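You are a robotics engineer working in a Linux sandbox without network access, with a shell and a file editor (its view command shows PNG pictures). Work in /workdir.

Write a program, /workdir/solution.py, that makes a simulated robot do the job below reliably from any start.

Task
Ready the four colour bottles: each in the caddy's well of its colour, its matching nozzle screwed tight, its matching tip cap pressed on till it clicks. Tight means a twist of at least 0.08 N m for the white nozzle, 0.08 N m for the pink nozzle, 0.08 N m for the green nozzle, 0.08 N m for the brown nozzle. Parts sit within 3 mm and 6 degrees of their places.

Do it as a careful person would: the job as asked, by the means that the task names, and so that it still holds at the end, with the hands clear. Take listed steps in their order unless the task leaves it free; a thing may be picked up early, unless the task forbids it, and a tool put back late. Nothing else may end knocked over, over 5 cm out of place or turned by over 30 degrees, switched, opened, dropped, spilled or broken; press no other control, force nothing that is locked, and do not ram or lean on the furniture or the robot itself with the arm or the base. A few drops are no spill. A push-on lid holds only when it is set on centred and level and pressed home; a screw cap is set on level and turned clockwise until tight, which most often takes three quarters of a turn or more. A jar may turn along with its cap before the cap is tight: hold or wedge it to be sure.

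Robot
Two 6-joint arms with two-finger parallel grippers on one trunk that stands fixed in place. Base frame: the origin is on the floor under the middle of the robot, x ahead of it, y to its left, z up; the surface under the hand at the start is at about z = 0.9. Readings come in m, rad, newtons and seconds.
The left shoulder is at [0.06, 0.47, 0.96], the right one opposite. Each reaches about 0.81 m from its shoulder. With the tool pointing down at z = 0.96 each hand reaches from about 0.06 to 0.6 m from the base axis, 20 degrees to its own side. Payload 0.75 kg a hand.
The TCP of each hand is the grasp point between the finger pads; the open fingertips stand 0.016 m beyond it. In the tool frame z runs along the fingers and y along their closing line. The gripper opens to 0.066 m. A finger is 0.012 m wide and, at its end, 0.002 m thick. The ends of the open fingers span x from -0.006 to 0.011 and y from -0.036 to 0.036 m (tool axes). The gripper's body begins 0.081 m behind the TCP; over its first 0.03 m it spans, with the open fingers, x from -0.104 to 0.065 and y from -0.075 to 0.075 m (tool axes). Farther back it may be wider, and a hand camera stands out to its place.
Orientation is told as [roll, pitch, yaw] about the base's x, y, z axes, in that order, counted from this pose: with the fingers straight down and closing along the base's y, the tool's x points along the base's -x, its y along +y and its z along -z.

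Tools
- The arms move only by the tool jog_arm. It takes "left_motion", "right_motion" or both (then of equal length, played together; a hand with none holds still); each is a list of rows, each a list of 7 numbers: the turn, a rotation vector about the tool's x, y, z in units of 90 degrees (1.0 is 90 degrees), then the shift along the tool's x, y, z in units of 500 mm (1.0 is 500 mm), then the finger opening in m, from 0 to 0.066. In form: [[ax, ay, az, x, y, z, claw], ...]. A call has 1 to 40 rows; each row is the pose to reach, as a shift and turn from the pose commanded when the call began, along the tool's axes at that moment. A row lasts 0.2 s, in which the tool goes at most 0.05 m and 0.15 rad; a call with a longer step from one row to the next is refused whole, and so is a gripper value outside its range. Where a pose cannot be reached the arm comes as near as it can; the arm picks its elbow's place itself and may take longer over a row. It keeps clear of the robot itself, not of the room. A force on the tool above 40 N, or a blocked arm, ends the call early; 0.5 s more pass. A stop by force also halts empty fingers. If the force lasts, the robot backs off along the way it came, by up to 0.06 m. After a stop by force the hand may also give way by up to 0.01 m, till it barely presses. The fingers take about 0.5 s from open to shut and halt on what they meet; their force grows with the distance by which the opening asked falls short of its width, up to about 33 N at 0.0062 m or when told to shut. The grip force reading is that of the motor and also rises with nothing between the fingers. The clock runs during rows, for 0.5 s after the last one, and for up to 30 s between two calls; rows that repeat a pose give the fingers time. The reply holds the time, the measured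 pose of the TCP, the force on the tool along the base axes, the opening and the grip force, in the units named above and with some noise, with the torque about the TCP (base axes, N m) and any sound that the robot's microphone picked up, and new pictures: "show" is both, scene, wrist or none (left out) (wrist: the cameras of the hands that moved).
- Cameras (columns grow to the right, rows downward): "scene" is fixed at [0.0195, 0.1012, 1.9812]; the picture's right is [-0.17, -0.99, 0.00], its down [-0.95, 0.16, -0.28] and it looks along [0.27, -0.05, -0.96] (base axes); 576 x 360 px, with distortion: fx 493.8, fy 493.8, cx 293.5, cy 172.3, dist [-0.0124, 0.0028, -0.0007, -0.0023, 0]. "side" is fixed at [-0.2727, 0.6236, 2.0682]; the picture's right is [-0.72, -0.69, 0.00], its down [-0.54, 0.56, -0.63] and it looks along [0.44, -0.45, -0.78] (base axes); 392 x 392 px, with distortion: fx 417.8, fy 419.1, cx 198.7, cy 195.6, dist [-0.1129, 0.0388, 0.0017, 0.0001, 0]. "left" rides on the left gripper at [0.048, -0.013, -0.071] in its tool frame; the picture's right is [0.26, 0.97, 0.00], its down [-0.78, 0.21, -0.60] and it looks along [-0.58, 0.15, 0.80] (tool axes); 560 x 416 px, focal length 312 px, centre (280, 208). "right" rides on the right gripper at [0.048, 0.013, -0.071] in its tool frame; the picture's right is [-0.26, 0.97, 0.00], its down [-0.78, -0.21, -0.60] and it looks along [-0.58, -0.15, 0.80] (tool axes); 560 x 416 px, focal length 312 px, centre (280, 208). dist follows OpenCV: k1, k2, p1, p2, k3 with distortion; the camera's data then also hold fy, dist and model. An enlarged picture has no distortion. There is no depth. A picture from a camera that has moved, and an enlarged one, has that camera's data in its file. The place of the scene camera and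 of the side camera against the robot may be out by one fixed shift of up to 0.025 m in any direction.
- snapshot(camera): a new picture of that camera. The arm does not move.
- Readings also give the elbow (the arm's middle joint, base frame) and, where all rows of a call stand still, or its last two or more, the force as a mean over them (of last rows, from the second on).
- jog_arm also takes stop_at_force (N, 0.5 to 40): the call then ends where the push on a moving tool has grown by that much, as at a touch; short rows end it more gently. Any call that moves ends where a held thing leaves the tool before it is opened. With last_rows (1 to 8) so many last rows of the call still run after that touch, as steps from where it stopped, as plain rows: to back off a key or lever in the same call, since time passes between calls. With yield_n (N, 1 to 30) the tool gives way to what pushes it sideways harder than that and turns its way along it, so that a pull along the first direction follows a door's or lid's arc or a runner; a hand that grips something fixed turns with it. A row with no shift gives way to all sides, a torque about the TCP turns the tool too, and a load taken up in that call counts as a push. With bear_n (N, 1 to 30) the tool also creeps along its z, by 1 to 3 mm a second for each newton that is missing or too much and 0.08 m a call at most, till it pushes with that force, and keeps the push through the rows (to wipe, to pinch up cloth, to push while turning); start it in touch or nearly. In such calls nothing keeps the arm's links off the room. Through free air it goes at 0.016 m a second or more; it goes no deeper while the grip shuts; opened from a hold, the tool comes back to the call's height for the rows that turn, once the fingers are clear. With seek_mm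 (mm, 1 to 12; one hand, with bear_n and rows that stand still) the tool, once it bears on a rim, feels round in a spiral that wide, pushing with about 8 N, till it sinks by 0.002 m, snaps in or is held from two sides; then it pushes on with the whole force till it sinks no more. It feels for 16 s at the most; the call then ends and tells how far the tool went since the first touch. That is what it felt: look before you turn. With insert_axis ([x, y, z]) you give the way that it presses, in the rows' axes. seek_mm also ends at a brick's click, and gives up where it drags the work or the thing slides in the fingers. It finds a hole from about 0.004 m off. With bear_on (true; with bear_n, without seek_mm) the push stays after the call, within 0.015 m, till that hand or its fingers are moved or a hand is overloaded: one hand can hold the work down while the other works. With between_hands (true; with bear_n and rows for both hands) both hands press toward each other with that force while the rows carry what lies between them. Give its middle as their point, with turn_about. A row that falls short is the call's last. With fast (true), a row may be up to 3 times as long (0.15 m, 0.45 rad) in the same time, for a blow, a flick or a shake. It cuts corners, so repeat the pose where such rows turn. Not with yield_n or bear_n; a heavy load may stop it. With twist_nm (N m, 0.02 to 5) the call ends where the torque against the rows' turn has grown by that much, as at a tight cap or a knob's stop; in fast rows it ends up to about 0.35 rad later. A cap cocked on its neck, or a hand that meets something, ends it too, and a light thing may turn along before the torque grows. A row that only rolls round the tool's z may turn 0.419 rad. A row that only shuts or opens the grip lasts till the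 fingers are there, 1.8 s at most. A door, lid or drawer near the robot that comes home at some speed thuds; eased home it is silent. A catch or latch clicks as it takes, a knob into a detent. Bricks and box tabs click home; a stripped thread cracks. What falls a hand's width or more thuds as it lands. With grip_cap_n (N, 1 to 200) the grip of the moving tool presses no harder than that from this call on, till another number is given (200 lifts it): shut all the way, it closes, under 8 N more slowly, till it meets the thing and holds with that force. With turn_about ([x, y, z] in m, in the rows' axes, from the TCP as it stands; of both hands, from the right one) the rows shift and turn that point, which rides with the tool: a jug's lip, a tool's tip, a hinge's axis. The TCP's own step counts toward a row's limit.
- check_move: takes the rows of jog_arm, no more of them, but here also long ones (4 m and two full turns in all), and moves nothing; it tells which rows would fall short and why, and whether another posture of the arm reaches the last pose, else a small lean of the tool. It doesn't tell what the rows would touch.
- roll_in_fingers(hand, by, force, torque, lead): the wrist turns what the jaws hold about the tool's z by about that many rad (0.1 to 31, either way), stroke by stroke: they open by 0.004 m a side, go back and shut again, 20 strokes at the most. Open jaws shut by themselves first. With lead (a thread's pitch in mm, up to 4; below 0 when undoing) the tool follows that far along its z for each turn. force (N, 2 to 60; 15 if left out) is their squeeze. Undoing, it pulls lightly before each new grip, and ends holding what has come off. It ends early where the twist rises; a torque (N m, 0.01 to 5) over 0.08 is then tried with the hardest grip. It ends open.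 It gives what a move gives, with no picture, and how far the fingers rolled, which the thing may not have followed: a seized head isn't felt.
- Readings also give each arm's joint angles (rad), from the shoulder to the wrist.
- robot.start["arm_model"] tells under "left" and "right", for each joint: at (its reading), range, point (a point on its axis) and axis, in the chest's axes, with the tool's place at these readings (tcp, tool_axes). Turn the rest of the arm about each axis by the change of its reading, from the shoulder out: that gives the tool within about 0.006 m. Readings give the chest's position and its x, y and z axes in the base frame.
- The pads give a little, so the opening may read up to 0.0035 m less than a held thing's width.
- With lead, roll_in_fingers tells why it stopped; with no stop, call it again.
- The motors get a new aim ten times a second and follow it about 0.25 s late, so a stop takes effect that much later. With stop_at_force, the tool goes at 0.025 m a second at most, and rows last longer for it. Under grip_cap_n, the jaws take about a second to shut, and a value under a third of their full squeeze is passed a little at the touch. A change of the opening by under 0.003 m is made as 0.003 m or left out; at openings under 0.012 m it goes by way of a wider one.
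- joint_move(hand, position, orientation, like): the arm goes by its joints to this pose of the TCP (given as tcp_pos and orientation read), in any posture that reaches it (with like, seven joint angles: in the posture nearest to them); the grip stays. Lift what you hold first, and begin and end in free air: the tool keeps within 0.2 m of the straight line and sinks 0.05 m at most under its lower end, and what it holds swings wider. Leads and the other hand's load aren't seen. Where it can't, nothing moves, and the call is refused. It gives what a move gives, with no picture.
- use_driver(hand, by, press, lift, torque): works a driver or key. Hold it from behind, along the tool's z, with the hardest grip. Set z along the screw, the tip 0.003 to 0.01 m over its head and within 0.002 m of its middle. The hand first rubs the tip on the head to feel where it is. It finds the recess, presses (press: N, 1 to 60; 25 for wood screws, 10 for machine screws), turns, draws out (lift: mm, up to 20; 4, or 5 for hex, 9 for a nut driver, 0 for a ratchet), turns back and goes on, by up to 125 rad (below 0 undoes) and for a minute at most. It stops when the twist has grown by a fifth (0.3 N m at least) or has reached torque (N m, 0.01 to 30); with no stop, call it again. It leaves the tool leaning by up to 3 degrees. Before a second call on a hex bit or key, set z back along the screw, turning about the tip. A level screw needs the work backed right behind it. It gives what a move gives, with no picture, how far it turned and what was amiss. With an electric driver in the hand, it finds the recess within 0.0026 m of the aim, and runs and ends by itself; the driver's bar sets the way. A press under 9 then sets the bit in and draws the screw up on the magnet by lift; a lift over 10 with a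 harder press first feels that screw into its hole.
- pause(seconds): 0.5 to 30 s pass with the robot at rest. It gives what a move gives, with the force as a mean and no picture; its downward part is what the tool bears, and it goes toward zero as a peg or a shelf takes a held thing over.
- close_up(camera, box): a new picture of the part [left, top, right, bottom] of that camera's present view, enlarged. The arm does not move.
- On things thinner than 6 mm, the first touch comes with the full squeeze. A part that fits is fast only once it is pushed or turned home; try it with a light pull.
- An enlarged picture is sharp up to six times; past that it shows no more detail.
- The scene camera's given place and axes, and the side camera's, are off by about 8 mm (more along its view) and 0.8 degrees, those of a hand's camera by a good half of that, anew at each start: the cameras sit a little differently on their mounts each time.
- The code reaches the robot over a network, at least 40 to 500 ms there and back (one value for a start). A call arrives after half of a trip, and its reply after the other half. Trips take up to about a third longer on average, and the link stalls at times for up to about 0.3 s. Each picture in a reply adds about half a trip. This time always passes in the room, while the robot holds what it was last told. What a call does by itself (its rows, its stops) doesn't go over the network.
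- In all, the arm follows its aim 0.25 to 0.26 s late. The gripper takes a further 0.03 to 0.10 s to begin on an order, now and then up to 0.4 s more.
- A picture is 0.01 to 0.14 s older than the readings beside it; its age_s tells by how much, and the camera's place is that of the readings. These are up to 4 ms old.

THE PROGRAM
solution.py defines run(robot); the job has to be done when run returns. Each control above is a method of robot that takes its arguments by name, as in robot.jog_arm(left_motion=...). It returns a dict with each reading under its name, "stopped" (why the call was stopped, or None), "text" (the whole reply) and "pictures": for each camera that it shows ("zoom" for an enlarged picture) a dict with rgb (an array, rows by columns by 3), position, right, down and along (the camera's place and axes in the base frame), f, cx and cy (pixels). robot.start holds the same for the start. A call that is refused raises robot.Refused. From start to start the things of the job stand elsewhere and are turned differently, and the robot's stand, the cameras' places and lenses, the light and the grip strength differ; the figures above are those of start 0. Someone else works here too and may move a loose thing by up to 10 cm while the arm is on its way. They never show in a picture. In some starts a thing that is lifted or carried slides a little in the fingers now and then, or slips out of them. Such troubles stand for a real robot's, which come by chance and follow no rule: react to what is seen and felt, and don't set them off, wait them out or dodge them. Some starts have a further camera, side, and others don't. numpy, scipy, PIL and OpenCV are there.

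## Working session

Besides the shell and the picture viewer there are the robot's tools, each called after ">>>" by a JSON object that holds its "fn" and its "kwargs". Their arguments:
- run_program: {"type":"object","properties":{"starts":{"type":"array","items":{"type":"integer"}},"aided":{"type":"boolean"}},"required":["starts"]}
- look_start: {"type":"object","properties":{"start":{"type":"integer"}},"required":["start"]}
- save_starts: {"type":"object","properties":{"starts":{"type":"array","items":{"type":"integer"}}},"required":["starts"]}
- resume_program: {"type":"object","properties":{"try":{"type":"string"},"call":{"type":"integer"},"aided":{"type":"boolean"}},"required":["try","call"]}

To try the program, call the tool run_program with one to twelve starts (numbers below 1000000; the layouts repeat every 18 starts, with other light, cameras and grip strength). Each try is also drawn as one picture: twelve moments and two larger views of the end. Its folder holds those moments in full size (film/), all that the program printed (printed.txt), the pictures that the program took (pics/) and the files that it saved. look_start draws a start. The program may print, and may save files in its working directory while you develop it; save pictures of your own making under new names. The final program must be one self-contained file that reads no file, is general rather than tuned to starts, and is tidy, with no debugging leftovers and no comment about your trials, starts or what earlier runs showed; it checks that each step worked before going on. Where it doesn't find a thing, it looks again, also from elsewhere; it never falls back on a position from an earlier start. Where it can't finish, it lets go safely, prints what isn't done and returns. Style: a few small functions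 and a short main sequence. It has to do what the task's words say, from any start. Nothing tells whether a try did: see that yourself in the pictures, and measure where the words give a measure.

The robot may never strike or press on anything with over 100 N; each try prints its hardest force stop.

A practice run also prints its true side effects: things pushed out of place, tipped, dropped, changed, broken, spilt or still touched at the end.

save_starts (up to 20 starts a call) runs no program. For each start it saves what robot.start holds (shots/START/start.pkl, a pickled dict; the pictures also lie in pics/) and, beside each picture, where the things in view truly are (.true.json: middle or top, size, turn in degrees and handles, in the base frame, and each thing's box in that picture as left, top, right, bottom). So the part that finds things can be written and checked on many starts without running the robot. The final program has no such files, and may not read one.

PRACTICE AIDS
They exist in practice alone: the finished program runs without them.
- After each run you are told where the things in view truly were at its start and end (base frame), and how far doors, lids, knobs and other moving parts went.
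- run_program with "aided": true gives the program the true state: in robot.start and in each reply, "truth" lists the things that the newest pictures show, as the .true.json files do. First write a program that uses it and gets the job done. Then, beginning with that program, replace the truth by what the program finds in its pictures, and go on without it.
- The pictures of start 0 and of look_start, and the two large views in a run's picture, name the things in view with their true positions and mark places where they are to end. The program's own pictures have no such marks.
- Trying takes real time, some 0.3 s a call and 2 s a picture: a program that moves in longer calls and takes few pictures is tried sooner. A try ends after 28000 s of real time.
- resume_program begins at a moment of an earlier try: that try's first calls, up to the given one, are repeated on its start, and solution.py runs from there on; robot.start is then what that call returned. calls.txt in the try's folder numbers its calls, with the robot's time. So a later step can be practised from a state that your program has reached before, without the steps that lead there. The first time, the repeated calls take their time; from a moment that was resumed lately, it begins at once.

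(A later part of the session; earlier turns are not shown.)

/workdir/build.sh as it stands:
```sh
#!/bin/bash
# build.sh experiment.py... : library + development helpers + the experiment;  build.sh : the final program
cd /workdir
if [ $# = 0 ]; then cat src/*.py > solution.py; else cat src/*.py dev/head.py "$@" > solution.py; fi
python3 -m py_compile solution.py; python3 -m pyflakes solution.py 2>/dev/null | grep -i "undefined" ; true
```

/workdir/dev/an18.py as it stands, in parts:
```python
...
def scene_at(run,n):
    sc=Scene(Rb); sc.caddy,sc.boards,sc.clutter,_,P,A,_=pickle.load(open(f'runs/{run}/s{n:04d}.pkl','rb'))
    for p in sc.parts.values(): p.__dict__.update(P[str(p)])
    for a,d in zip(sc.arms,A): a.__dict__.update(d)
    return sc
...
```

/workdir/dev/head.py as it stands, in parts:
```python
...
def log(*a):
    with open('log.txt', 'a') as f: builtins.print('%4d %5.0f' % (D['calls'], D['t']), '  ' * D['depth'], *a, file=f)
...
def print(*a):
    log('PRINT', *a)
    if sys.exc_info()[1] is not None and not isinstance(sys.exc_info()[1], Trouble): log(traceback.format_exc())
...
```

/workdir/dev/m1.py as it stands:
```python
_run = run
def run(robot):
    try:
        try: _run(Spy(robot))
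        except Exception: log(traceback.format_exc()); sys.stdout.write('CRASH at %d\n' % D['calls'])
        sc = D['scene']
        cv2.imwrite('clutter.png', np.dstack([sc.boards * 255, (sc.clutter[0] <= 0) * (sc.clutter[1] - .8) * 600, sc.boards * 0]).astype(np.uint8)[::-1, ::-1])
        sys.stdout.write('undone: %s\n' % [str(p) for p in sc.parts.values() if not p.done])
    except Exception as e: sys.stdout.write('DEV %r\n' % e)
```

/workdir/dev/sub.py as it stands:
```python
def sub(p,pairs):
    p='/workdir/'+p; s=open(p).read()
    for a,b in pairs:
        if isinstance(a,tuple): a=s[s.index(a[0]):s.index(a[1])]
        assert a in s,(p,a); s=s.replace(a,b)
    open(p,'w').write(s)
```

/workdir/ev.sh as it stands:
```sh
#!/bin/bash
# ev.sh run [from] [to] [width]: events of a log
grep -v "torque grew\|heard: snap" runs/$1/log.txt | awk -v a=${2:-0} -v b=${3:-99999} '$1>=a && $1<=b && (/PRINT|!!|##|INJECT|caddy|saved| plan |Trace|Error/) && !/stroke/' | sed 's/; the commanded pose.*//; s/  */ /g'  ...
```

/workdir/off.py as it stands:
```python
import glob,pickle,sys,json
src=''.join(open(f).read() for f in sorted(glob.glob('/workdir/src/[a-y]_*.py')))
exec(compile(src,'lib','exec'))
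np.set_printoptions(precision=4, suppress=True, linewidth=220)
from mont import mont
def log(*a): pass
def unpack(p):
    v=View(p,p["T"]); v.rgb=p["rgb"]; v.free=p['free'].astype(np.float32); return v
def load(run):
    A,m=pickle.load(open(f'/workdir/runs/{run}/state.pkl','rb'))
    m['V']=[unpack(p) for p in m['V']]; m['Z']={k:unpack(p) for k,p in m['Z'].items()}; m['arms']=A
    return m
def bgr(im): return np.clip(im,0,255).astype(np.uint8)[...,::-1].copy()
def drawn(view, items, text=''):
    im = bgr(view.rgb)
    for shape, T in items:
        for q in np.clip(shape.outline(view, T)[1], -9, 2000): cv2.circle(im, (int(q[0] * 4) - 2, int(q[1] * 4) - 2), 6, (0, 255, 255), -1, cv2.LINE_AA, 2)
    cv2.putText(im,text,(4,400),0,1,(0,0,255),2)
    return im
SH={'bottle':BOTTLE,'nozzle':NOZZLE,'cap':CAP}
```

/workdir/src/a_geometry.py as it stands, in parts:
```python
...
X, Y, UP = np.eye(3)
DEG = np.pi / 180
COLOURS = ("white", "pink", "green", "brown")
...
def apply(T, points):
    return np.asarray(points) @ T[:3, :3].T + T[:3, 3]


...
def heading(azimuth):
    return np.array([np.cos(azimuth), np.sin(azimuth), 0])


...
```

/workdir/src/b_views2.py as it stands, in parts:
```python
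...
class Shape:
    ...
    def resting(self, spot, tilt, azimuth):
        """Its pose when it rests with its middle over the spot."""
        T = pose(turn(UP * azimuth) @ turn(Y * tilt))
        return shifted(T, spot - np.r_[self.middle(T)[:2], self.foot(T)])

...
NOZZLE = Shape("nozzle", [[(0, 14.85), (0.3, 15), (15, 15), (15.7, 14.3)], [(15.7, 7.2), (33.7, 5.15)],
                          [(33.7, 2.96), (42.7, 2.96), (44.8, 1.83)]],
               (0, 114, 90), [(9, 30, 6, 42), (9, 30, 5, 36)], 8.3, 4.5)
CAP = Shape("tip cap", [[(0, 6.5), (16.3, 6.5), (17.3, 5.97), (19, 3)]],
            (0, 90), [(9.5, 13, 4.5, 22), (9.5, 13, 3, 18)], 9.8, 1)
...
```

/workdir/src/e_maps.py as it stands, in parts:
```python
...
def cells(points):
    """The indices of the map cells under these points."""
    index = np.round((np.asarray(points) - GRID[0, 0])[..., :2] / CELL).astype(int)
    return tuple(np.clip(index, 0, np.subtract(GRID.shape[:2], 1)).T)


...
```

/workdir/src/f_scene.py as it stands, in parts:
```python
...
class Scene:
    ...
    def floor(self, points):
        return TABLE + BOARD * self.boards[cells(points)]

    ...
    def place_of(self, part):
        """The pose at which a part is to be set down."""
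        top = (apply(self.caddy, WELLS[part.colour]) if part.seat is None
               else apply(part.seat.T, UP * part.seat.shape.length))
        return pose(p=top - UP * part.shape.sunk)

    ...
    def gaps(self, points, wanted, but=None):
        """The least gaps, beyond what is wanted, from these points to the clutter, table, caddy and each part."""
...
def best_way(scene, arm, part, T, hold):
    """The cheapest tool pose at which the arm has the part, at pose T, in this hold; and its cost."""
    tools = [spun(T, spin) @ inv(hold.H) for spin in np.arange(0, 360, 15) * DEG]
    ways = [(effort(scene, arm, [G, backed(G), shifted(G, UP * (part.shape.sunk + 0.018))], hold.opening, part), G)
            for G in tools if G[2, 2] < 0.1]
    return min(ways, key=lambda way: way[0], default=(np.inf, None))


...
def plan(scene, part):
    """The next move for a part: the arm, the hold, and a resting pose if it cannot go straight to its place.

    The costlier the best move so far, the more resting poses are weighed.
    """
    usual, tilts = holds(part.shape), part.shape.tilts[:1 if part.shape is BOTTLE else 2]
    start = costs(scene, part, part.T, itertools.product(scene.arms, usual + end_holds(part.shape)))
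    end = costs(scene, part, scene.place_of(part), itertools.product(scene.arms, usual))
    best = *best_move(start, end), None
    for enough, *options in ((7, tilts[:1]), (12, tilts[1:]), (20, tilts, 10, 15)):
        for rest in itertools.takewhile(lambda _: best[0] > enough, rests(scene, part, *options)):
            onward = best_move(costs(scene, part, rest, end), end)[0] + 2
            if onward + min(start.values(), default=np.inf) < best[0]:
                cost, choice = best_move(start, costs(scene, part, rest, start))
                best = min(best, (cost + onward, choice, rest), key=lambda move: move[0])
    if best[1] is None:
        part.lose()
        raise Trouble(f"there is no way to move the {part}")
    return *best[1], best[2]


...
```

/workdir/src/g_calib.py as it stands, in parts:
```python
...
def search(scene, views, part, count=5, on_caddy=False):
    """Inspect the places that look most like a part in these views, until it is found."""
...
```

```bash
cd /workdir && cat > dev/an40.py <<'E'
import sys; sys.path.insert(0,'/workdir/dev')
import an18, off
from an18 import *
import time, re, os
RUNS='057_start36 054_start19 054_start20 055_start39 055_start40 054_start23 054_start24 054_start25 055_start44 055_start45 057_start100 054_start29 055_start48 057_start103 055_start50 055_start51 055_start52 055_start53'.split()
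def marks(run):
    return [(int(l.split()[0]), l.split('saved')[1].strip()) for l in open(f'runs/{run}/log.txt') if '== saved' in l]
def total(sc,p):
    """costs of the moves that bring would make"""
    out=[]
    for _ in range(4):
        T=p.T
        try: arm,h,rest=plan(sc,p)
        except Trouble: return out+[np.inf]
        goal=sc.place_of(p) if rest is None else rest
        out.append(round(float(best_way(sc,arm,p,p.T,h)[0]+best_way(sc,arm,p,goal,h)[0]+2*h.cost),1))
        if rest is None: return out
        p.T=rest
    return out+[np.inf]
def case(seed):
    rng=np.random.default_rng(seed); run=RUNS[seed%18]; M=marks(run)
    shape=CAP if rng.random()<.6 else NOZZLE
    colour=COLOURS[rng.choice(4,p=[.4,.25,.15,.2])]
    k=next(k for k,(n,t) in enumerate(M) if f'{colour} {shape.name}' in t)
    sc=scene_at(run,M[k-1][0]); p=sc.parts[shape,colour]
    if p.T is None: return None
    for _ in range(200):
        spot=p.middle+heading(rng.uniform(0,7))*rng.uniform(0,.1)
        spot[2]=sc.floor(spot)
        tilt=shape.tilts[rng.choice(2,p=[.15,.85])]
        T=shape.resting(spot,tilt,rng.uniform(0,7)); P=apply(T,shape.points)
        g=sc.gaps(P,np.zeros(len(P)),p); g[1]=1
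        side=sc.clutter[0][cells(P)].min()
        if spot[0]>sc.front-.03 and g.min()>.012 and side>.01 and np.ptp(sc.floor(P))==0 and min(norm((spot-a.shoulder)[:2]) for a in sc.arms)<.56: break
    else: return None
    p.T=T
    return run,sc,p
if __name__=='__main__':
    for seed in map(int,sys.argv[1:]):
        c=case(seed)
        if c is None: continue
        run,sc,p=c; t=time.time(); m,ax=p.middle,p.T[:3,2]
        print(seed,run,p,m.round(3),ax.round(2),total(sc,p),'%.0fs'%(time.time()-t),flush=True)
E
export OMP_NUM_THREADS=1 OPENBLAS_NUM_THREADS=1
(timeout 560 python3 dev/an40.py $(seq 0 2 400) > v/p0.txt 2>&1 &) ; timeout 560 python3 dev/an40.py $(seq 1 2 400) > v/p1.txt 2>&1; sleep 2; cat v/p0.txt v/p1.txt | wc -l; cat v/p0.txt v/p1.txt | python3 -c "
import sys,re
for l in sys.stdin:
    m=re.search(r'\] \[([^\]]*)\] (\d+)s',l)
    if not m: print(l,end=''); continue
    c=[float(x) for x in m.group(1).split(',')]
    if max(c)>20 or len(c)>2 or int(m.group(2))>30: print(l,end='')
"
```

```text
112
16 055_start52 pink tip cap [ 0.555 -0.291  0.906] [0.99 0.15 0.  ] [15.2, 3.6] 381s
45 055_start45 pink tip cap [ 0.565 -0.51   0.906] [ 0.68 -0.74  0.  ] [7.4, 3.6] 53s
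53 055_start53 green tip cap [ 0.319 -0.089  0.906] [ 0.62 -0.78  0.  ] [7.3, 3.6] 49s
93 055_start39 pink nozzle [ 0.491 -0.394  0.911] [ 0.72 -0.56 -0.41] [9.0, 1.9] 38s
103 057_start103 white tip cap [ 0.405 -0.103  0.906] [0.75 0.66 0.  ] [9.4, 5.1] 67s
135 055_start45 white tip cap [ 0.45  -0.385  0.906] [0.28 0.96 0.  ] [7.2, 3.6] 39s
```

```bash
cd /workdir && python3 - <<'E'
import sys; sys.path.insert(0,'dev')
from sub import sub
sub('src/f_scene.py', [('(20, tilts, 10, 15)','(24, tilts, 10, 15)'),('lambda _: best[0] > enough','lambda _: start and best[0] > enough')])
E
cat > dev/an41.py <<'E'
import sys; sys.path.insert(0,'/workdir/dev')
from an40 import *
for run,n,shape in (('057_start103',666,CAP),('055_start49',615,CAP)):
  for az in map(float,sys.argv[1:]):
    sc=scene_at(run,n); p=sc.parts[shape,'white']; spot=p.middle*[1,1,0]+UP*.908
    p.T=shape.resting(spot,90*DEG,az*DEG); t=time.time()
    print(run,az,total(sc,p),p.middle,p.T[:3,2],'%.0fs'%(time.time()-t),flush=True)
E
export OMP_NUM_THREADS=1 OPENBLAS_NUM_THREADS=1
(timeout 560 python3 dev/an41.py 8 60 120 180 > v/p0.txt 2>&1 &) ; timeout 560 python3 dev/an41.py -20 30 -60 -120 > v/p1.txt 2>&1; sleep 20; cat v/p0.txt v/p1.txt
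```

```text
057_start103 8.0 [4.5, 7.2] [ 0.32   -0.1     0.9065] [-1.  0.  0.] 28s
057_start103 60.0 [8.2, 4.0] [0.32   0.08   0.9065] [-1.  0.  0.] 25s
057_start103 120.0 [7.1, 4.0] [0.32   0.08   0.9065] [-1.  0.  0.] 25s
057_start103 180.0 [7.0, 4.0] [0.32   0.08   0.9065] [-1.  0.  0.] 24s
055_start49 8.0 [3.9, 7.2] [ 0.32   -0.1     0.9065] [-1.  0.  0.] 30s
055_start49 60.0 [3.4, 7.2] [ 0.32   -0.1     0.9065] [-1.  0.  0.] 30s
055_start49 120.0 [3.4, 7.2] [ 0.32   -0.1     0.9065] [-1.  0.  0.] 32s
055_start49 180.0 [6.6, 3.8] [0.32   0.14   0.9065] [-0.7071 -0.7071  0.    ] 25s
057_start103 -20.0 [7.1, 4.0] [0.32   0.08   0.9065] [-1.  0.  0.] 26s
057_start103 30.0 [8.4, 4.0] [0.32   0.08   0.9065] [-1.  0.  0.] 24s
057_start103 -60.0 [7.0, 4.0] [0.32   0.08   0.9065] [-1.  0.  0.] 23s
057_start103 -120.0 [7.1, 4.0] [0.32   0.08   0.9065] [-1.  0.  0.] 29s
055_start49 -20.0 [6.7, 3.8] [0.32   0.14   0.9065] [-0.7071 -0.7071  0.    ] 26s
055_start49 30.0 [8.2, 3.8] [0.32   0.14   0.9065] [-0.7071 -0.7071  0.    ] 26s
055_start49 -60.0 [6.6, 3.8] [0.32   0.14   0.9065] [-0.7071 -0.7071  0.    ] 26s
055_start49 -120.0 [6.7, 3.8] [0.32   0.14   0.9065] [-0.7071 -0.7071  0.    ] 25s
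```

```bash
cd /workdir && ./build.sh && python3 dev/lint.py solution.py && ./build.sh dev/m1.py
```

```text
unused globals []
```

>>> {"fn": "run_program", "kwargs": {"starts": [112,113,114,115,116,117,118,119,120,121,122,123], "aided": true}}

```text
start 112: the program ran to its end; ended at 1615 s after 707 calls; force stops 0; side effects: none; picture: runs/058_start112/film.png
truly, at the start (base frame, m): colour caddy middle [0.37, 0.117, 0.921], turned -100.0 degrees; white squeeze bottle middle [0.4, 0.34, 0.967], turned -100.0 degrees; pink squeeze bottle middle [0.31, 0.34, 0.967], turned -92.0 degrees; green squeeze bottle middle [0.31, 0.43, 0.967], turned -84.0 degrees; brown squeeze bottle middle [0.4, 0.43, 0.967], turned -76.0 degrees; white nozzle middle [0.395, -0.21, 0.93], turned -90.0 degrees; pink nozzle middle [0.244, -0.28, 0.915], turned -175.0 degrees; green nozzle middle [0.42, -0.39, 0.915], turned 99.0 degrees; brown nozzle middle [0.387, -0.16, 0.93], turned -90.0 degrees; white tip cap middle [0.315, -0.16, 0.917], turned -90.0 degrees; pink tip cap middle [0.511, -0.197, 0.906], turned 56.0 degrees; green tip cap middle [0.375, -0.272, 0.914], turned 116.0 degrees; brown tip cap middle [0.311, -0.193, 0.914], turned 12.0 degrees; nozzle board middle [0.355, -0.185, 0.907], turned -90.0 degrees; colour bottle leaflet middle [0.571, 0.073, 1.033], turned -92.0 degrees; bottle board middle [0.355, 0.385, 0.904], turned -90.0 degrees
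truly, at the end (base frame, m): colour caddy middle [0.369, 0.117, 0.921], turned -100.0 degrees; white squeeze bottle middle [0.394, 0.216, 0.971], turned -129.0 degrees; pink squeeze bottle middle [0.383, 0.148, 0.971], turned 149.0 degrees; green squeeze bottle middle [0.37, 0.083, 0.971], turned 37.0 degrees; brown squeeze bottle middle [0.358, 0.015, 0.971], turned -140.0 degrees; white nozzle middle [0.394, 0.216, 1.041], turned 127.0 degrees; pink nozzle middle [0.383, 0.148, 1.041], turned -91.0 degrees; green nozzle middle [0.37, 0.083, 1.041], turned 150.0 degrees; brown nozzle middle [0.358, 0.015, 1.041], turned 170.0 degrees; white tip cap middle [0.394, 0.216, 1.062], turned -106.0 degrees; pink tip cap middle [0.383, 0.148, 1.062], turned 136.0 degrees; green tip cap middle [0.37, 0.083, 1.062], turned -161.0 degrees; brown tip cap middle [0.358, 0.015, 1.062], turned -66.0 degrees; bottle board middle [0.355, 0.385, 0.904], turned -90.0 degrees; nozzle cap middle [0.554, -0.432, 1.061], turned -70.0 degrees; titanium dioxide bottle middle [0.554, -0.432, 0.975], turned -70.0 degrees
truly, parts that move: digital scale tare button slides from 0 (shut) to 2 (open) mm: -0 at the start, -0 to -0 on the way, -0 at the end
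undone: []

start 113: the program ran to its end; ended at 1915 s after 803 calls; force stops 0; side effects: none; picture: runs/058_start113/film.png
truly, at the start (base frame, m): colour caddy middle [0.433, -0.052, 0.921], turned -82.0 degrees; white squeeze bottle middle [0.43, 0.197, 0.967], turned 90.0 degrees; pink squeeze bottle middle [0.36, 0.19, 0.967], turned -92.0 degrees; green squeeze bottle middle [0.363, 0.261, 0.967], turned 31.0 degrees; brown squeeze bottle middle [0.45, 0.28, 0.967], turned -76.0 degrees; white nozzle middle [0.445, -0.36, 0.93], turned -90.0 degrees; pink nozzle middle [0.548, -0.319, 0.915], turned 167.0 degrees; green nozzle middle [0.543, -0.443, 0.915], turned -61.0 degrees; brown nozzle middle [0.437, -0.31, 0.93], turned -90.0 degrees; white tip cap middle [0.358, -0.351, 0.914], turned -176.0 degrees; pink tip cap middle [0.313, 0.011, 0.906], turned 110.0 degrees; green tip cap middle [0.43, -0.525, 0.906], turned 26.0 degrees; brown tip cap middle [0.395, -0.327, 0.914], turned 18.0 degrees; nozzle board middle [0.405, -0.335, 0.907], turned -90.0 degrees; digital scale tare button middle [0.594, 0.43, 0.919], slid to -0.0 (shut 0.0, open 0.002); bottle board middle [0.405, 0.235, 0.904], turned -90.0 degrees
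truly, at the end (base frame, m): colour caddy middle [0.433, -0.052, 0.921], turned -82.0 degrees; white squeeze bottle middle [0.426, 0.05, 0.971], turned 126.0 degrees; pink squeeze bottle middle [0.435, -0.017, 0.971], turned 57.0 degrees; green squeeze bottle middle [0.444, -0.085, 0.971], turned 74.0 degrees; brown squeeze bottle middle [0.454, -0.152, 0.971], turned -89.0 degrees; white nozzle middle [0.426, 0.05, 1.041], turned -146.0 degrees; pink nozzle middle [0.435, -0.017, 1.041], turned -136.0 degrees; green nozzle middle [0.444, -0.085, 1.041], turned -29.0 degrees; brown nozzle middle [0.454, -0.152, 1.041], turned -116.0 degrees; white tip cap middle [0.426, 0.05, 1.062], turned -175.0 degrees; pink tip cap middle [0.435, -0.017, 1.062], turned -180.0 degrees; green tip cap middle [0.444, -0.085, 1.062], turned 167.0 degrees; brown tip cap middle [0.454, -0.152, 1.062], turned 153.0 degrees; nozzle board middle [0.405, -0.333, 0.907], turned -90.0 degrees; nozzle cap middle [0.604, -0.582, 1.061], turned -70.0 degrees; bottle board middle [0.405, 0.235, 0.904], turned -90.0 degrees
truly, parts that move: digital scale tare button slides from 0 (shut) to 2 (open) mm: -0 at the start, -0 to -0 on the way, -0 at the end
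undone: []

start 114: the program ran to its end; ended at 1360 s after 676 calls; force stops 0; side effects: none; picture: runs/058_start114/film.png
truly, at the start (base frame, m): colour caddy middle [0.47, -0.023, 0.921], turned -92.0 degrees; white squeeze bottle middle [0.5, 0.19, 0.967], turned -100.0 degrees; pink squeeze bottle middle [0.41, 0.19, 0.967], turned -92.0 degrees; green squeeze bottle middle [0.41, 0.28, 0.967], turned -84.0 degrees; brown squeeze bottle middle [0.5, 0.28, 0.967], turned -76.0 degrees; white nozzle middle [0.495, -0.36, 0.93], turned -90.0 degrees; pink nozzle middle [0.388, -0.246, 0.923], turned -17.0 degrees; green nozzle middle [0.53, -0.232, 0.923], turned 56.0 degrees; brown nozzle middle [0.487, -0.31, 0.93], turned -90.0 degrees; white tip cap middle [0.451, -0.327, 0.914], turned 115.0 degrees; pink tip cap middle [0.371, -0.154, 0.906], turned 105.0 degrees; green tip cap middle [0.347, -0.352, 0.906], turned -34.0 degrees; brown tip cap middle [0.429, -0.366, 0.914], turned 102.0 degrees; nozzle board middle [0.455, -0.335, 0.907], turned -90.0 degrees; digital scale tare button middle [0.644, 0.43, 0.919], slid to -0.0 (shut 0.0, open 0.002); bottle board middle [0.455, 0.235, 0.904], turned -90.0 degrees
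truly, at the end (base frame, m): colour caddy middle [0.47, -0.023, 0.921], turned -92.0 degrees; white squeeze bottle middle [0.48, 0.079, 0.971], turned -122.0 degrees; pink squeeze bottle middle [0.477, 0.01, 0.971], turned -150.0 degrees; green squeeze bottle middle [0.475, -0.058, 0.971], turned -65.0 degrees; brown squeeze bottle middle [0.473, -0.125, 0.971], turned -107.0 degrees; white nozzle middle [0.48, 0.079, 1.041], turned 148.0 degrees; pink nozzle middle [0.477, 0.01, 1.041], turned -120.0 degrees; green nozzle middle [0.533, -0.097, 0.911], turned 164.0 degrees; brown nozzle middle [0.473, -0.125, 1.041], turned 172.0 degrees; white tip cap middle [0.48, 0.079, 1.062], turned -153.0 degrees; pink tip cap middle [0.477, 0.01, 1.062], turned -165.0 degrees; green tip cap middle [0.347, -0.352, 0.906], turned -34.0 degrees; brown tip cap middle [0.473, -0.125, 1.062], turned 170.0 degrees; nozzle board middle [0.455, -0.335, 0.907], turned -90.0 degrees; bottle board middle [0.455, 0.235, 0.904], turned -90.0 degrees; nozzle cap middle [0.654, -0.582, 1.061], turned -70.0 degrees
truly, parts that move: digital scale tare button slides from 0 (shut) to 2 (open) mm: -0 at the start, -0 to -0 on the way, -0 at the end
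undone: ['green nozzle', 'green tip cap']

start 115: the program ran to its end; ended at 1400 s after 671 calls; force stops 0; side effects: none; picture: runs/058_start115/film.png
truly, at the start (base frame, m): colour caddy middle [0.343, -0.007, 0.921], turned 63.0 degrees; white squeeze bottle middle [0.4, 0.24, 0.967], turned -100.0 degrees; pink squeeze bottle middle [0.31, 0.24, 0.967], turned -92.0 degrees; green squeeze bottle middle [0.31, 0.33, 0.967], turned -84.0 degrees; brown squeeze bottle middle [0.4, 0.33, 0.967], turned -76.0 degrees; white nozzle middle [0.395, -0.31, 0.93], turned -90.0 degrees; pink nozzle middle [0.297, -0.446, 0.915], turned 92.0 degrees; green nozzle middle [0.395, -0.21, 0.93], turned -90.0 degrees; brown nozzle middle [0.387, -0.26, 0.93], turned -90.0 degrees; white tip cap middle [0.315, -0.26, 0.917], turned -90.0 degrees; pink tip cap middle [0.402, -0.35, 0.914], turned -96.0 degrees; green tip cap middle [0.551, -0.256, 0.906], turned -27.0 degrees; brown tip cap middle [0.346, -0.276, 0.914], turned 59.0 degrees; nozzle cap middle [0.554, -0.532, 1.061], turned -70.0 degrees; digital scale tare button middle [0.544, 0.48, 0.919], slid to -0.0 (shut 0.0, open 0.002); nozzle board middle [0.355, -0.285, 0.907], turned -90.0 degrees
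truly, at the end (base frame, m): colour caddy middle [0.343, -0.007, 0.921], turned 63.0 degrees; white squeeze bottle middle [0.29, -0.095, 0.971], turned -74.0 degrees; pink squeeze bottle middle [0.321, -0.034, 0.971], turned -103.0 degrees; green squeeze bottle middle [0.352, 0.027, 0.971], turned -123.0 degrees; brown squeeze bottle middle [0.383, 0.087, 0.971], turned -107.0 degrees; white nozzle middle [0.29, -0.095, 1.041], turned -159.0 degrees; pink nozzle middle [0.321, -0.034, 1.041], turned 112.0 degrees; green nozzle middle [0.352, 0.027, 1.041], turned 159.0 degrees; brown nozzle middle [0.383, 0.087, 1.041], turned 134.0 degrees; white tip cap middle [0.29, -0.095, 1.062], turned 5.0 degrees; pink tip cap middle [0.321, -0.034, 1.062], turned 156.0 degrees; green tip cap middle [0.352, 0.027, 1.062], turned -163.0 degrees; brown tip cap middle [0.383, 0.087, 1.062], turned -154.0 degrees; nozzle cap middle [0.554, -0.532, 1.061], turned -70.0 degrees; bottle board middle [0.355, 0.285, 0.904], turned -90.0 degrees; nozzle board middle [0.357, -0.287, 0.907], turned -89.0 degrees
truly, parts that move: digital scale tare button slides from 0 (shut) to 2 (open) mm: -0 at the start, -0 to -0 on the way, -0 at the end
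undone: []

start 116: the program ran to its end; ended at 1516 s after 720 calls; force stops 0; side effects: none; picture: runs/058_start116/film.png
truly, at the start (base frame, m): colour caddy middle [0.434, -0.048, 0.921], turned -101.0 degrees; white squeeze bottle middle [0.448, 0.207, 0.967], turned 46.0 degrees; pink squeeze bottle middle [0.36, 0.19, 0.967], turned -92.0 degrees; green squeeze bottle middle [0.36, 0.28, 0.967], turned -84.0 degrees; brown squeeze bottle middle [0.45, 0.28, 0.967], turned -76.0 degrees; white nozzle middle [0.445, -0.36, 0.93], turned -90.0 degrees; pink nozzle middle [0.292, -0.353, 0.911], turned 179.0 degrees; green nozzle middle [0.509, -0.444, 0.915], turned -114.0 degrees; brown nozzle middle [0.437, -0.31, 0.93], turned -90.0 degrees; white tip cap middle [0.398, -0.368, 0.914], turned -153.0 degrees; pink tip cap middle [0.297, -0.428, 0.906], turned -138.0 degrees; green tip cap middle [0.514, -0.55, 0.906], turned 72.0 degrees; brown tip cap middle [0.359, -0.378, 0.914], turned -136.0 degrees; nozzle board middle [0.405, -0.335, 0.907], turned -90.0 degrees; bottle board middle [0.405, 0.235, 0.904], turned -90.0 degrees; digital scale tare button middle [0.594, 0.43, 0.919], slid to -0.0 (shut 0.0, open 0.002)
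truly, at the end (base frame, m): colour caddy middle [0.433, -0.048, 0.921], turned -101.0 degrees; white squeeze bottle middle [0.459, 0.051, 0.971], turned 26.0 degrees; pink squeeze bottle middle [0.447, -0.016, 0.971], turned -135.0 degrees; green squeeze bottle middle [0.433, -0.083, 0.971], turned -46.0 degrees; brown squeeze bottle middle [0.421, -0.15, 0.971], turned -60.0 degrees; white nozzle middle [0.459, 0.051, 1.041], turned 52.0 degrees; pink nozzle middle [0.447, -0.016, 1.041], turned -103.0 degrees; green nozzle middle [0.433, -0.083, 1.041], turned -25.0 degrees; brown nozzle middle [0.421, -0.15, 1.041], turned -133.0 degrees; white tip cap middle [0.459, 0.051, 1.062], turned -156.0 degrees; pink tip cap middle [0.447, -0.016, 1.062], turned -32.0 degrees; green tip cap middle [0.433, -0.083, 1.062], turned 115.0 degrees; brown tip cap middle [0.421, -0.15, 1.062], turned 175.0 degrees; nozzle board middle [0.405, -0.335, 0.907], turned -90.0 degrees; nozzle cap middle [0.604, -0.582, 1.061], turned -70.0 degrees; bottle board middle [0.405, 0.235, 0.904], turned -90.0 degrees
truly, parts that move: digital scale tare button slides from 0 (shut) to 2 (open) mm: -0 at the start, -0 to -0 on the way, -0 at the end
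undone: []

start 117: the program ran to its end; ended at 1694 s after 705 calls; force stops 0; side effects: none; picture: runs/058_start117/film.png
truly, at the start (base frame, m): colour caddy middle [0.371, -0.077, 0.921], turned -88.0 degrees; white squeeze bottle middle [0.4, 0.14, 0.967], turned -100.0 degrees; pink squeeze bottle middle [0.311, 0.156, 0.967], turned -54.0 degrees; green squeeze bottle middle [0.31, 0.23, 0.967], turned -84.0 degrees; brown squeeze bottle middle [0.4, 0.23, 0.967], turned -76.0 degrees; white nozzle middle [0.386, -0.406, 0.93], turned -92.0 degrees; pink nozzle middle [0.525, -0.375, 0.915], turned 102.0 degrees; green nozzle middle [0.476, -0.266, 0.911], turned 139.0 degrees; brown nozzle middle [0.38, -0.356, 0.93], turned -92.0 degrees; white tip cap middle [0.34, -0.393, 0.914], turned -30.0 degrees; pink tip cap middle [0.505, -0.451, 0.906], turned 140.0 degrees; green tip cap middle [0.454, -0.449, 0.906], turned -35.0 degrees; brown tip cap middle [0.326, -0.361, 0.914], turned 16.0 degrees; nozzle board middle [0.347, -0.379, 0.907], turned -92.0 degrees; digital scale middle [0.63, 0.435, 0.909], turned -90.0 degrees; colour bottle leaflet middle [0.583, -0.095, 1.033], turned -89.0 degrees
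truly, at the end (base frame, m): colour caddy middle [0.371, -0.078, 0.921], turned -88.0 degrees; white squeeze bottle middle [0.374, 0.025, 0.971], turned -166.0 degrees; pink squeeze bottle middle [0.377, -0.043, 0.971], turned -81.0 degrees; green squeeze bottle middle [0.379, -0.112, 0.971], turned -59.0 degrees; brown squeeze bottle middle [0.382, -0.18, 0.971], turned -61.0 degrees; white nozzle middle [0.374, 0.025, 1.041], turned 115.0 degrees; pink nozzle middle [0.377, -0.043, 1.041], turned 33.0 degrees; green nozzle middle [0.379, -0.112, 1.041], turned 76.0 degrees; brown nozzle middle [0.382, -0.18, 1.041], turned -15.0 degrees; white tip cap middle [0.374, 0.025, 1.062], turned 144.0 degrees; pink tip cap middle [0.377, -0.043, 1.062], turned 166.0 degrees; green tip cap middle [0.379, -0.112, 1.062], turned -3.0 degrees; brown tip cap middle [0.382, -0.18, 1.062], turned -82.0 degrees; nozzle board middle [0.346, -0.379, 0.907], turned -92.0 degrees; nozzle cap middle [0.554, -0.632, 1.061], turned -70.0 degrees; digital scale tare button middle [0.544, 0.38, 0.919], slid to -0.0 (shut 0.0, open 0.002)
truly, parts that move: digital scale tare button slides from 0 (shut) to 2 (open) mm: -0 at the start, -0 to -0 on the way, -0 at the end
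undone: []

start 118: the program ran to its end; ended at 1686 s after 784 calls; force stops 0; side effects: none; picture: runs/058_start118/film.png
truly, at the start (base frame, m): colour caddy middle [0.424, -0.042, 0.921], turned -92.0 degrees; white squeeze bottle middle [0.45, 0.19, 0.967], turned -100.0 degrees; pink squeeze bottle middle [0.36, 0.19, 0.967], turned -92.0 degrees; green squeeze bottle middle [0.365, 0.266, 0.967], turned 54.0 degrees; brown squeeze bottle middle [0.439, 0.257, 0.967], turned 107.0 degrees; white nozzle middle [0.372, -0.357, 0.923], turned 89.0 degrees; pink nozzle middle [0.326, -0.299, 0.923], turned 142.0 degrees; green nozzle middle [0.497, -0.333, 0.915], turned -131.0 degrees; brown nozzle middle [0.437, -0.31, 0.93], turned -90.0 degrees; white tip cap middle [0.396, -0.293, 0.914], turned -35.0 degrees; pink tip cap middle [0.297, -0.386, 0.906], turned -28.0 degrees; green tip cap middle [0.541, -0.277, 0.906], turned -111.0 degrees; brown tip cap middle [0.408, -0.359, 0.914], turned 81.0 degrees; nozzle board middle [0.405, -0.335, 0.907], turned -90.0 degrees; digital scale tare button middle [0.594, 0.43, 0.919], slid to -0.0 (shut 0.0, open 0.002); bottle board middle [0.405, 0.235, 0.904], turned -90.0 degrees
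truly, at the end (base frame, m): colour caddy middle [0.423, -0.042, 0.921], turned -92.0 degrees; white squeeze bottle middle [0.435, 0.06, 0.971], turned 92.0 degrees; pink squeeze bottle middle [0.432, -0.008, 0.971], turned 160.0 degrees; green squeeze bottle middle [0.429, -0.076, 0.971], turned 71.0 degrees; brown squeeze bottle middle [0.426, -0.145, 0.971], turned 117.0 degrees; white nozzle middle [0.435, 0.06, 1.041], turned -127.0 degrees; pink nozzle middle [0.432, -0.008, 1.041], turned -87.0 degrees; green nozzle middle [0.429, -0.076, 1.041], turned 21.0 degrees; brown nozzle middle [0.426, -0.145, 1.041], turned -144.0 degrees; white tip cap middle [0.435, 0.06, 1.062], turned -154.0 degrees; pink tip cap middle [0.432, -0.008, 1.062], turned -180.0 degrees; green tip cap middle [0.429, -0.076, 1.062], turned -155.0 degrees; brown tip cap middle [0.426, -0.145, 1.062], turned 148.0 degrees; nozzle board middle [0.4, -0.335, 0.907], turned -90.0 degrees; nozzle cap middle [0.604, -0.582, 1.061], turned -70.0 degrees; bottle board middle [0.405, 0.235, 0.904], turned -90.0 degrees
truly, parts that move: digital scale tare button slides from 0 (shut) to 2 (open) mm: -0 at the start, -0 to -0 on the way, -0 at the end
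undone: []

start 119: the program ran to its end; ended at 1565 s after 700 calls; force stops 0; side effects: none; picture: runs/058_start119/film.png
truly, at the start (base frame, m): colour caddy middle [0.396, 0.075, 0.921], turned -88.0 degrees; white squeeze bottle middle [0.4, 0.29, 0.967], turned -100.0 degrees; pink squeeze bottle middle [0.31, 0.29, 0.967], turned -92.0 degrees; green squeeze bottle middle [0.31, 0.38, 0.967], turned -84.0 degrees; brown squeeze bottle middle [0.4, 0.38, 0.967], turned -76.0 degrees; white nozzle middle [0.395, -0.26, 0.93], turned -90.0 degrees; pink nozzle middle [0.509, -0.383, 0.915], turned 179.0 degrees; green nozzle middle [0.513, -0.229, 0.915], turned -82.0 degrees; brown nozzle middle [0.387, -0.21, 0.93], turned -90.0 degrees; white tip cap middle [0.315, -0.21, 0.917], turned -90.0 degrees; pink tip cap middle [0.277, 0.021, 0.906], turned 106.0 degrees; green tip cap middle [0.28, -0.426, 0.906], turned 12.0 degrees; brown tip cap middle [0.315, -0.26, 0.917], turned -90.0 degrees; nozzle board middle [0.355, -0.235, 0.907], turned -90.0 degrees; colour bottle leaflet middle [0.576, 0.053, 1.033], turned -91.0 degrees; bottle board middle [0.355, 0.335, 0.904], turned -90.0 degrees
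truly, at the end (base frame, m): colour caddy middle [0.395, 0.074, 0.921], turned -88.0 degrees; white squeeze bottle middle [0.399, 0.176, 0.971], turned 170.0 degrees; pink squeeze bottle middle [0.401, 0.109, 0.971], turned 138.0 degrees; green squeeze bottle middle [0.404, 0.041, 0.971], turned -82.0 degrees; brown squeeze bottle middle [0.405, -0.028, 0.971], turned -68.0 degrees; white nozzle middle [0.399, 0.176, 1.041], turned -135.0 degrees; pink nozzle middle [0.401, 0.109, 1.041], turned -119.0 degrees; green nozzle middle [0.404, 0.041, 1.041], turned -30.0 degrees; brown nozzle middle [0.405, -0.028, 1.041], turned 158.0 degrees; white tip cap middle [0.399, 0.176, 1.062], turned -42.0 degrees; pink tip cap middle [0.401, 0.109, 1.062], turned -163.0 degrees; green tip cap middle [0.404, 0.041, 1.062], turned -179.0 degrees; brown tip cap middle [0.405, -0.028, 1.062], turned -178.0 degrees; nozzle cap middle [0.554, -0.482, 1.061], turned -70.0 degrees; bottle board middle [0.355, 0.335, 0.904], turned -90.0 degrees; titanium dioxide bottle middle [0.554, -0.482, 0.975], turned -70.0 degrees
truly, parts that move: digital scale tare button slides from 0 (shut) to 2 (open) mm: -0 at the start, -0 to -0 on the way, -0 at the end
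undone: []

start 120: the program ran to its end; ended at 1797 s after 777 calls; force stops 0; side effects: none; picture: runs/058_start120/film.png
truly, at the start (base frame, m): colour caddy middle [0.493, 0.004, 0.921], turned -97.0 degrees; white squeeze bottle middle [0.5, 0.24, 0.967], turned -100.0 degrees; pink squeeze bottle middle [0.41, 0.24, 0.967], turned -92.0 degrees; green squeeze bottle middle [0.41, 0.33, 0.967], turned -84.0 degrees; brown squeeze bottle middle [0.481, 0.313, 0.967], turned -158.0 degrees; white nozzle middle [0.495, -0.31, 0.93], turned -90.0 degrees; pink nozzle middle [0.496, -0.211, 0.923], turned -140.0 degrees; green nozzle middle [0.522, -0.501, 0.915], turned 23.0 degrees; brown nozzle middle [0.487, -0.26, 0.93], turned -90.0 degrees; white tip cap middle [0.415, -0.26, 0.917], turned -90.0 degrees; pink tip cap middle [0.385, 0.156, 0.906], turned 150.0 degrees; green tip cap middle [0.577, -0.41, 0.906], turned -105.0 degrees; brown tip cap middle [0.439, -0.311, 0.914], turned 62.0 degrees; nozzle board middle [0.455, -0.285, 0.907], turned -90.0 degrees; bottle board middle [0.455, 0.285, 0.904], turned -90.0 degrees; colour bottle leaflet middle [0.686, -0.013, 1.033], turned -91.0 degrees
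truly, at the end (base frame, m): colour caddy middle [0.493, 0.004, 0.921], turned -97.0 degrees; white squeeze bottle middle [0.513, 0.104, 0.971], turned -118.0 degrees; pink squeeze bottle middle [0.504, 0.037, 0.971], turned -152.0 degrees; green squeeze bottle middle [0.496, -0.031, 0.971], turned -53.0 degrees; brown squeeze bottle middle [0.487, -0.098, 0.971], turned -122.0 degrees; white nozzle middle [0.513, 0.104, 1.041], turned 140.0 degrees; pink nozzle middle [0.504, 0.037, 1.041], turned 9.0 degrees; green nozzle middle [0.496, -0.031, 1.041], turned 18.0 degrees; brown nozzle middle [0.487, -0.098, 1.041], turned 19.0 degrees; white tip cap middle [0.513, 0.104, 1.062], turned -44.0 degrees; pink tip cap middle [0.504, 0.037, 1.062], turned -179.0 degrees; green tip cap middle [0.496, -0.031, 1.062], turned 178.0 degrees; brown tip cap middle [0.487, -0.098, 1.062], turned -102.0 degrees; bottle board middle [0.455, 0.285, 0.904], turned -90.0 degrees; nozzle board middle [0.454, -0.286, 0.907], turned -90.0 degrees; nozzle cap middle [0.654, -0.532, 1.061], turned -70.0 degrees
truly, parts that move: digital scale tare button slides from 0 (shut) to 2 (open) mm: -0 at the start, -0 to -0 on the way, -0 at the end
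undone: []

start 121: the program ran to its end; ended at 1856 s after 761 calls; force stops 0; side effects: none; picture: runs/058_start121/film.png
truly, at the start (base frame, m): colour caddy middle [0.392, 0.061, 0.921], turned -114.0 degrees; white squeeze bottle middle [0.43, 0.286, 0.967], turned -140.0 degrees; pink squeeze bottle middle [0.355, 0.288, 0.967], turned -94.0 degrees; green squeeze bottle middle [0.359, 0.378, 0.967], turned -86.0 degrees; brown squeeze bottle middle [0.449, 0.374, 0.967], turned -78.0 degrees; white nozzle middle [0.411, -0.256, 0.923], turned 180.0 degrees; pink nozzle middle [0.558, -0.39, 0.915], turned 48.0 degrees; green nozzle middle [0.537, -0.263, 0.915], turned 120.0 degrees; brown nozzle middle [0.437, -0.21, 0.93], turned -90.0 degrees; white tip cap middle [0.374, -0.19, 0.914], turned -173.0 degrees; pink tip cap middle [0.479, -0.226, 0.914], turned -37.0 degrees; green tip cap middle [0.333, -0.279, 0.914], turned 5.0 degrees; brown tip cap middle [0.371, -0.239, 0.914], turned -25.0 degrees; bottle board middle [0.402, 0.331, 0.904], turned -92.0 degrees; colour bottle leaflet middle [0.631, 0.029, 1.033], turned -90.0 degrees; nozzle board middle [0.405, -0.235, 0.907], turned -90.0 degrees
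truly, at the end (base frame, m): colour caddy middle [0.392, 0.06, 0.921], turned -114.0 degrees; white squeeze bottle middle [0.44, 0.151, 0.971], turned -151.0 degrees; pink squeeze bottle middle [0.412, 0.089, 0.971], turned -119.0 degrees; green squeeze bottle middle [0.385, 0.027, 0.971], turned -146.0 degrees; brown squeeze bottle middle [0.357, -0.036, 0.971], turned 177.0 degrees; white nozzle middle [0.44, 0.151, 1.041], turned 36.0 degrees; pink nozzle middle [0.412, 0.089, 1.041], turned -12.0 degrees; green nozzle middle [0.385, 0.027, 1.041], turned -18.0 degrees; brown nozzle middle [0.357, -0.036, 1.041], turned 154.0 degrees; white tip cap middle [0.44, 0.151, 1.062], turned 171.0 degrees; pink tip cap middle [0.412, 0.089, 1.062], turned -153.0 degrees; green tip cap middle [0.385, 0.027, 1.062], turned -164.0 degrees; brown tip cap middle [0.357, -0.036, 1.062], turned -66.0 degrees; bottle board middle [0.402, 0.331, 0.904], turned -92.0 degrees; nozzle cap middle [0.604, -0.482, 1.061], turned -70.0 degrees; nozzle board middle [0.405, -0.235, 0.907], turned -90.0 degrees
truly, parts that move: digital scale tare button slides from 0 (shut) to 2 (open) mm: -0 at the start, -0 to -0 on the way, -0 at the end
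undone: []

start 122: the program ran to its end; ended at 1495 s after 650 calls; force stops 0; side effects: none; picture: runs/058_start122/film.png
truly, at the start (base frame, m): colour caddy middle [0.348, -0.091, 0.921], turned -86.0 degrees; white squeeze bottle middle [0.38, 0.159, 0.967], turned -84.0 degrees; pink squeeze bottle middle [0.31, 0.14, 0.967], turned -92.0 degrees; green squeeze bottle middle [0.31, 0.23, 0.967], turned -84.0 degrees; brown squeeze bottle middle [0.4, 0.23, 0.967], turned -76.0 degrees; white nozzle middle [0.34, -0.439, 0.923], turned -115.0 degrees; pink nozzle middle [0.428, -0.307, 0.923], turned -173.0 degrees; green nozzle middle [0.276, -0.417, 0.911], turned -16.0 degrees; brown nozzle middle [0.403, -0.37, 0.93], turned -93.0 degrees; white tip cap middle [0.329, -0.355, 0.914], turned -102.0 degrees; pink tip cap middle [0.266, -0.172, 0.906], turned 180.0 degrees; green tip cap middle [0.34, -0.493, 0.914], turned -133.0 degrees; brown tip cap middle [0.366, -0.364, 0.914], turned 176.0 degrees; nozzle board middle [0.37, -0.394, 0.907], turned -93.0 degrees; digital scale tare button middle [0.544, 0.38, 0.919], slid to -0.0 (shut 0.0, open 0.002); digital scale middle [0.63, 0.435, 0.909], turned -90.0 degrees
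truly, at the end (base frame, m): colour caddy middle [0.348, -0.091, 0.921], turned -86.0 degrees; white squeeze bottle middle [0.347, 0.011, 0.971], turned -50.0 degrees; pink squeeze bottle middle [0.352, -0.057, 0.971], turned -120.0 degrees; green squeeze bottle middle [0.357, -0.125, 0.971], turned -49.0 degrees; brown squeeze bottle middle [0.362, -0.193, 0.971], turned -85.0 degrees; white nozzle middle [0.347, 0.011, 1.041], turned 72.0 degrees; pink nozzle middle [0.352, -0.057, 1.041], turned 10.0 degrees; green nozzle middle [0.357, -0.125, 1.041], turned 115.0 degrees; brown nozzle middle [0.362, -0.193, 1.041], turned 97.0 degrees; white tip cap middle [0.347, 0.011, 1.062], turned -138.0 degrees; pink tip cap middle [0.352, -0.057, 1.062], turned 165.0 degrees; green tip cap middle [0.357, -0.125, 1.062], turned 162.0 degrees; brown tip cap middle [0.362, -0.193, 1.062], turned 177.0 degrees; nozzle board middle [0.37, -0.392, 0.907], turned -93.0 degrees; nozzle cap middle [0.554, -0.632, 1.061], turned -70.0 degrees; digital scale tare button middle [0.544, 0.38, 0.919], slid to -0.0 (shut 0.0, open 0.002)
truly, parts that move: digital scale tare button slides from 0 (shut) to 2 (open) mm: -0 at the start, -0 to -0 on the way, -0 at the end
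undone: []

start 123: the program ran to its end; ended at 2600 s after 1166 calls; force stops 0; side effects: pink nozzle on the floor; picture: runs/058_start123/film.png
truly, at the start (base frame, m): colour caddy middle [0.397, 0.111, 0.921], turned -88.0 degrees; white squeeze bottle middle [0.4, 0.34, 0.967], turned -100.0 degrees; pink squeeze bottle middle [0.31, 0.34, 0.967], turned -92.0 degrees; green squeeze bottle middle [0.31, 0.43, 0.967], turned -84.0 degrees; brown squeeze bottle middle [0.4, 0.43, 0.967], turned -76.0 degrees; white nozzle middle [0.395, -0.21, 0.93], turned -90.0 degrees; pink nozzle middle [0.39, -0.352, 0.911], turned 21.0 degrees; green nozzle middle [0.474, -0.201, 0.915], turned -68.0 degrees; brown nozzle middle [0.387, -0.16, 0.93], turned -90.0 degrees; white tip cap middle [0.315, -0.172, 0.914], turned 90.0 degrees; pink tip cap middle [0.301, 0.057, 0.906], turned 58.0 degrees; green tip cap middle [0.299, -0.033, 0.906], turned -35.0 degrees; brown tip cap middle [0.349, -0.224, 0.914], turned 74.0 degrees; nozzle board middle [0.355, -0.185, 0.907], turned -90.0 degrees; colour bottle leaflet middle [0.577, 0.089, 1.033], turned -85.0 degrees; bottle board middle [0.355, 0.385, 0.904], turned -90.0 degrees
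truly, at the end (base frame, m): colour caddy middle [0.396, 0.111, 0.921], turned -89.0 degrees; white squeeze bottle middle [0.4, 0.212, 0.971], turned -136.0 degrees; pink squeeze bottle middle [0.402, 0.145, 0.971], turned 30.0 degrees; green squeeze bottle middle [0.404, 0.077, 0.971], turned -169.0 degrees; brown squeeze bottle middle [0.405, 0.009, 0.971], turned -157.0 degrees; white nozzle middle [0.4, 0.212, 1.041], turned 103.0 degrees; pink nozzle middle [0.604, -0.316, 0.022], turned 112.0 degrees; green nozzle middle [0.404, 0.077, 1.041], turned 29.0 degrees; brown nozzle middle [0.405, 0.009, 1.041], turned 143.0 degrees; white tip cap middle [0.4, 0.212, 1.062], turned -149.0 degrees; pink tip cap middle [0.301, 0.057, 0.906], turned 58.0 degrees; green tip cap middle [0.404, 0.077, 1.062], turned -164.0 degrees; brown tip cap middle [0.405, 0.009, 1.062], turned -169.0 degrees; bottle board middle [0.355, 0.385, 0.904], turned -90.0 degrees; nozzle cap middle [0.554, -0.432, 1.061], turned -70.0 degrees; titanium dioxide bottle middle [0.554, -0.432, 0.975], turned -70.0 degrees
truly, parts that move: digital scale tare button slides from 0 (shut) to 2 (open) mm: -0 at the start, -0 to -0 on the way, -0 at the end
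undone: ['pink nozzle', 'pink tip cap']
```

```bash
cd /workdir; for r in runs/058_*; do echo "--- $r"; ./ev.sh ${r#runs/} 0 9999 120 | grep "PRINT\|!!\|## MOVED" | grep -v "All four" | awk '{k=$0; sub(/^ *[0-9]+ [0-9]+ /,"",k); if (k!=last) print; last=k}' | head -8; done; echo; grep -v "push\|torque grew" runs/058_start114/log.txt | awk '$1>=318 && $1<=375' | cut -c1-170 | head -30
```

```text
--- runs/058_start112
--- runs/058_start113
 576 1394 PRINT the white nozzle is not tight yet
 675 1610 ## MOVED white bottle [0.426, 0.05, 0.979] -> [0.425, 0.048, 0.972] tilt 1
--- runs/058_start114
 336 710 !! jog_arm stopped in row 7 (right hand): the held thing left the tool
 336 710 PRINT the right arm was stopped in row 7 (right hand): the held thing left the tool
 347 726 PRINT there is no way to move the green nozzle
 676 1360 PRINT Not done: green nozzle, green tip cap
--- runs/058_start115
--- runs/058_start116
 563 1168 ## MOVED white bottle [0.458, 0.05, 0.977] -> [0.459, 0.051, 0.971] tilt 0
--- runs/058_start117
 559 1374 ## MOVED white tip cap [0.34, -0.393, 0.915] -> [0.363, -0.347, 0.915] tilt 90
 560 1374 ## MOVED white tip cap [0.363, -0.347, 0.915] -> [0.376, -0.313, 0.915] tilt 90
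 667 1607 PRINT the white tip cap is no longer where it was
--- runs/058_start118
--- runs/058_start119
--- runs/058_start120
--- runs/058_start121
--- runs/058_start122
--- runs/058_start123
 265 600 ## MOVED brown bottle [0.405, 0.008, 0.972] -> [0.405, 0.009, 0.978] tilt 1
 266 601 ## MOVED brown bottle [0.405, 0.009, 0.978] -> [0.406, 0.009, 0.971] tilt 0
 403 884 !! jog_arm stopped in row 9 (right hand): the held thing left the tool
 403 884 PRINT the right arm was stopped in row 9 (right hand): the held thing left the tool
 405 887 !! jog_arm None heard: thud
 473 1034 PRINT the pink nozzle was not found
1166 2600 PRINT Not done: pink nozzle, pink tip cap

 319   676  stroke 1/15 True right p [ 471.6 -137.1 1041.9] F [-0.9 -0.4  0.4] M [-0.01  0.05 -0.02] w 35.7
 322   680  let go at 53
 323   680  observe brown nozzle share 1.00 moved [-0.3  0.5  0.9] 0.1deg est-truth [-3.8 -6.5  0.5] z1.0410 tilt 0/0
 323   680  == saved ready_nozzle brown nozzle True
 323   680  plan green nozzle right lean 90 roll 1 None
 326   691  observe green nozzle share 0.85 moved [-1.2  1.5  1.3] 0.3deg est-truth [-2.  -6.8  1.3] z0.9230 tilt 90/90
 331   700  closed in [-0.4  1.2  1.4] right p [ 516.4 -249.1  935.9] F [ 0.1 -0.4  0.9] M [ 0.    0.02 -0.05] w 41.8
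 334   703  hold green nozzle share 0.98 moved [ 0.2 -0.8 -0.8] 0.7deg est-truth [-2.3 -6.7  0.9] z0.9470 tilt 90/90
 336   710  !! jog_arm stopped in row 7 (right hand): the held thing left the tool; the commanded pose is now the measured one heard: thud | stopped in row 7 (right hand)
 336   710  PRINT the right arm was stopped in row 7 (right hand): the held thing left the tool; the commanded pose is now the measured one
 339   714  let go at 54
 342   720  inspect nozzle white share 0.18 moved [-20.1  20.4  -7.3] 90.0deg est-truth [-3.7 -6.5  0.4] z0.9300 tilt 0/0
 347   726  inspect nozzle green share 0.77 moved [  0.2   0.  -10.6] 114.0deg est-truth [-2.6 -5.6 -0. ] z0.9110 tilt 114/114
 347   726  PRINT there is no way to move the green nozzle
 351   731  inspect nozzle green share 0.74 moved [ -0.2  -0.1 -10.3] 113.8deg est-truth [-2.7 -5.6 -0.1] z0.9110 tilt 114/114
 351   731  PRINT there is no way to move the green nozzle
 351   731  == saved ready_nozzle green nozzle False
 351   731  plan pink nozzle right lean 60 roll 0 None
 354   742  observe pink nozzle share 0.92 moved [1.1 2.3 1.7] 0.3deg est-truth [-2.3 -6.   1.9] z0.9230 tilt 90/90
 357   747  closed in [ 0.3 -0.5 -0.8] right p [ 379.9 -250.6  931.3] F [ 0.8 -0.7  0.6] M [-0.06  0.06  0.01] w 42.2
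 360   749  hold pink nozzle share 1.00 moved [-0.6  0.4 -0.1] 0.3deg est-truth [-3.  -6.2  1.4] z0.9510 tilt 90/90
 365   766  hold pink nozzle share 0.99 moved [ 0.2  0.  -0. ] 0.2deg est-truth [-3.1 -5.5 -0.6] z1.0760 tilt 0/0
 367   768  observe pink bottle share 0.73 moved [ 0.4 -0.5 -0.1] 0.2deg est-truth [-1.8 -5.3  0.4] z0.9710 tilt 0/0
 371   775  lowered -0.1 off [-0.4  1.8 -0.1] right p [ 468.4    4.  1039.8] F [1.3 0.1 2.4] M [-0.1   0.12 -0.02] w 28.9
 374   779  let go at 54
 375   779  observe pink nozzle share 0.93 moved [-1.6  0.7  0.1] 1.1deg est-truth [-4.4 -5.9  0.1] z1.0450 tilt 0/1
 375   779  stroke left lean 45 103
```

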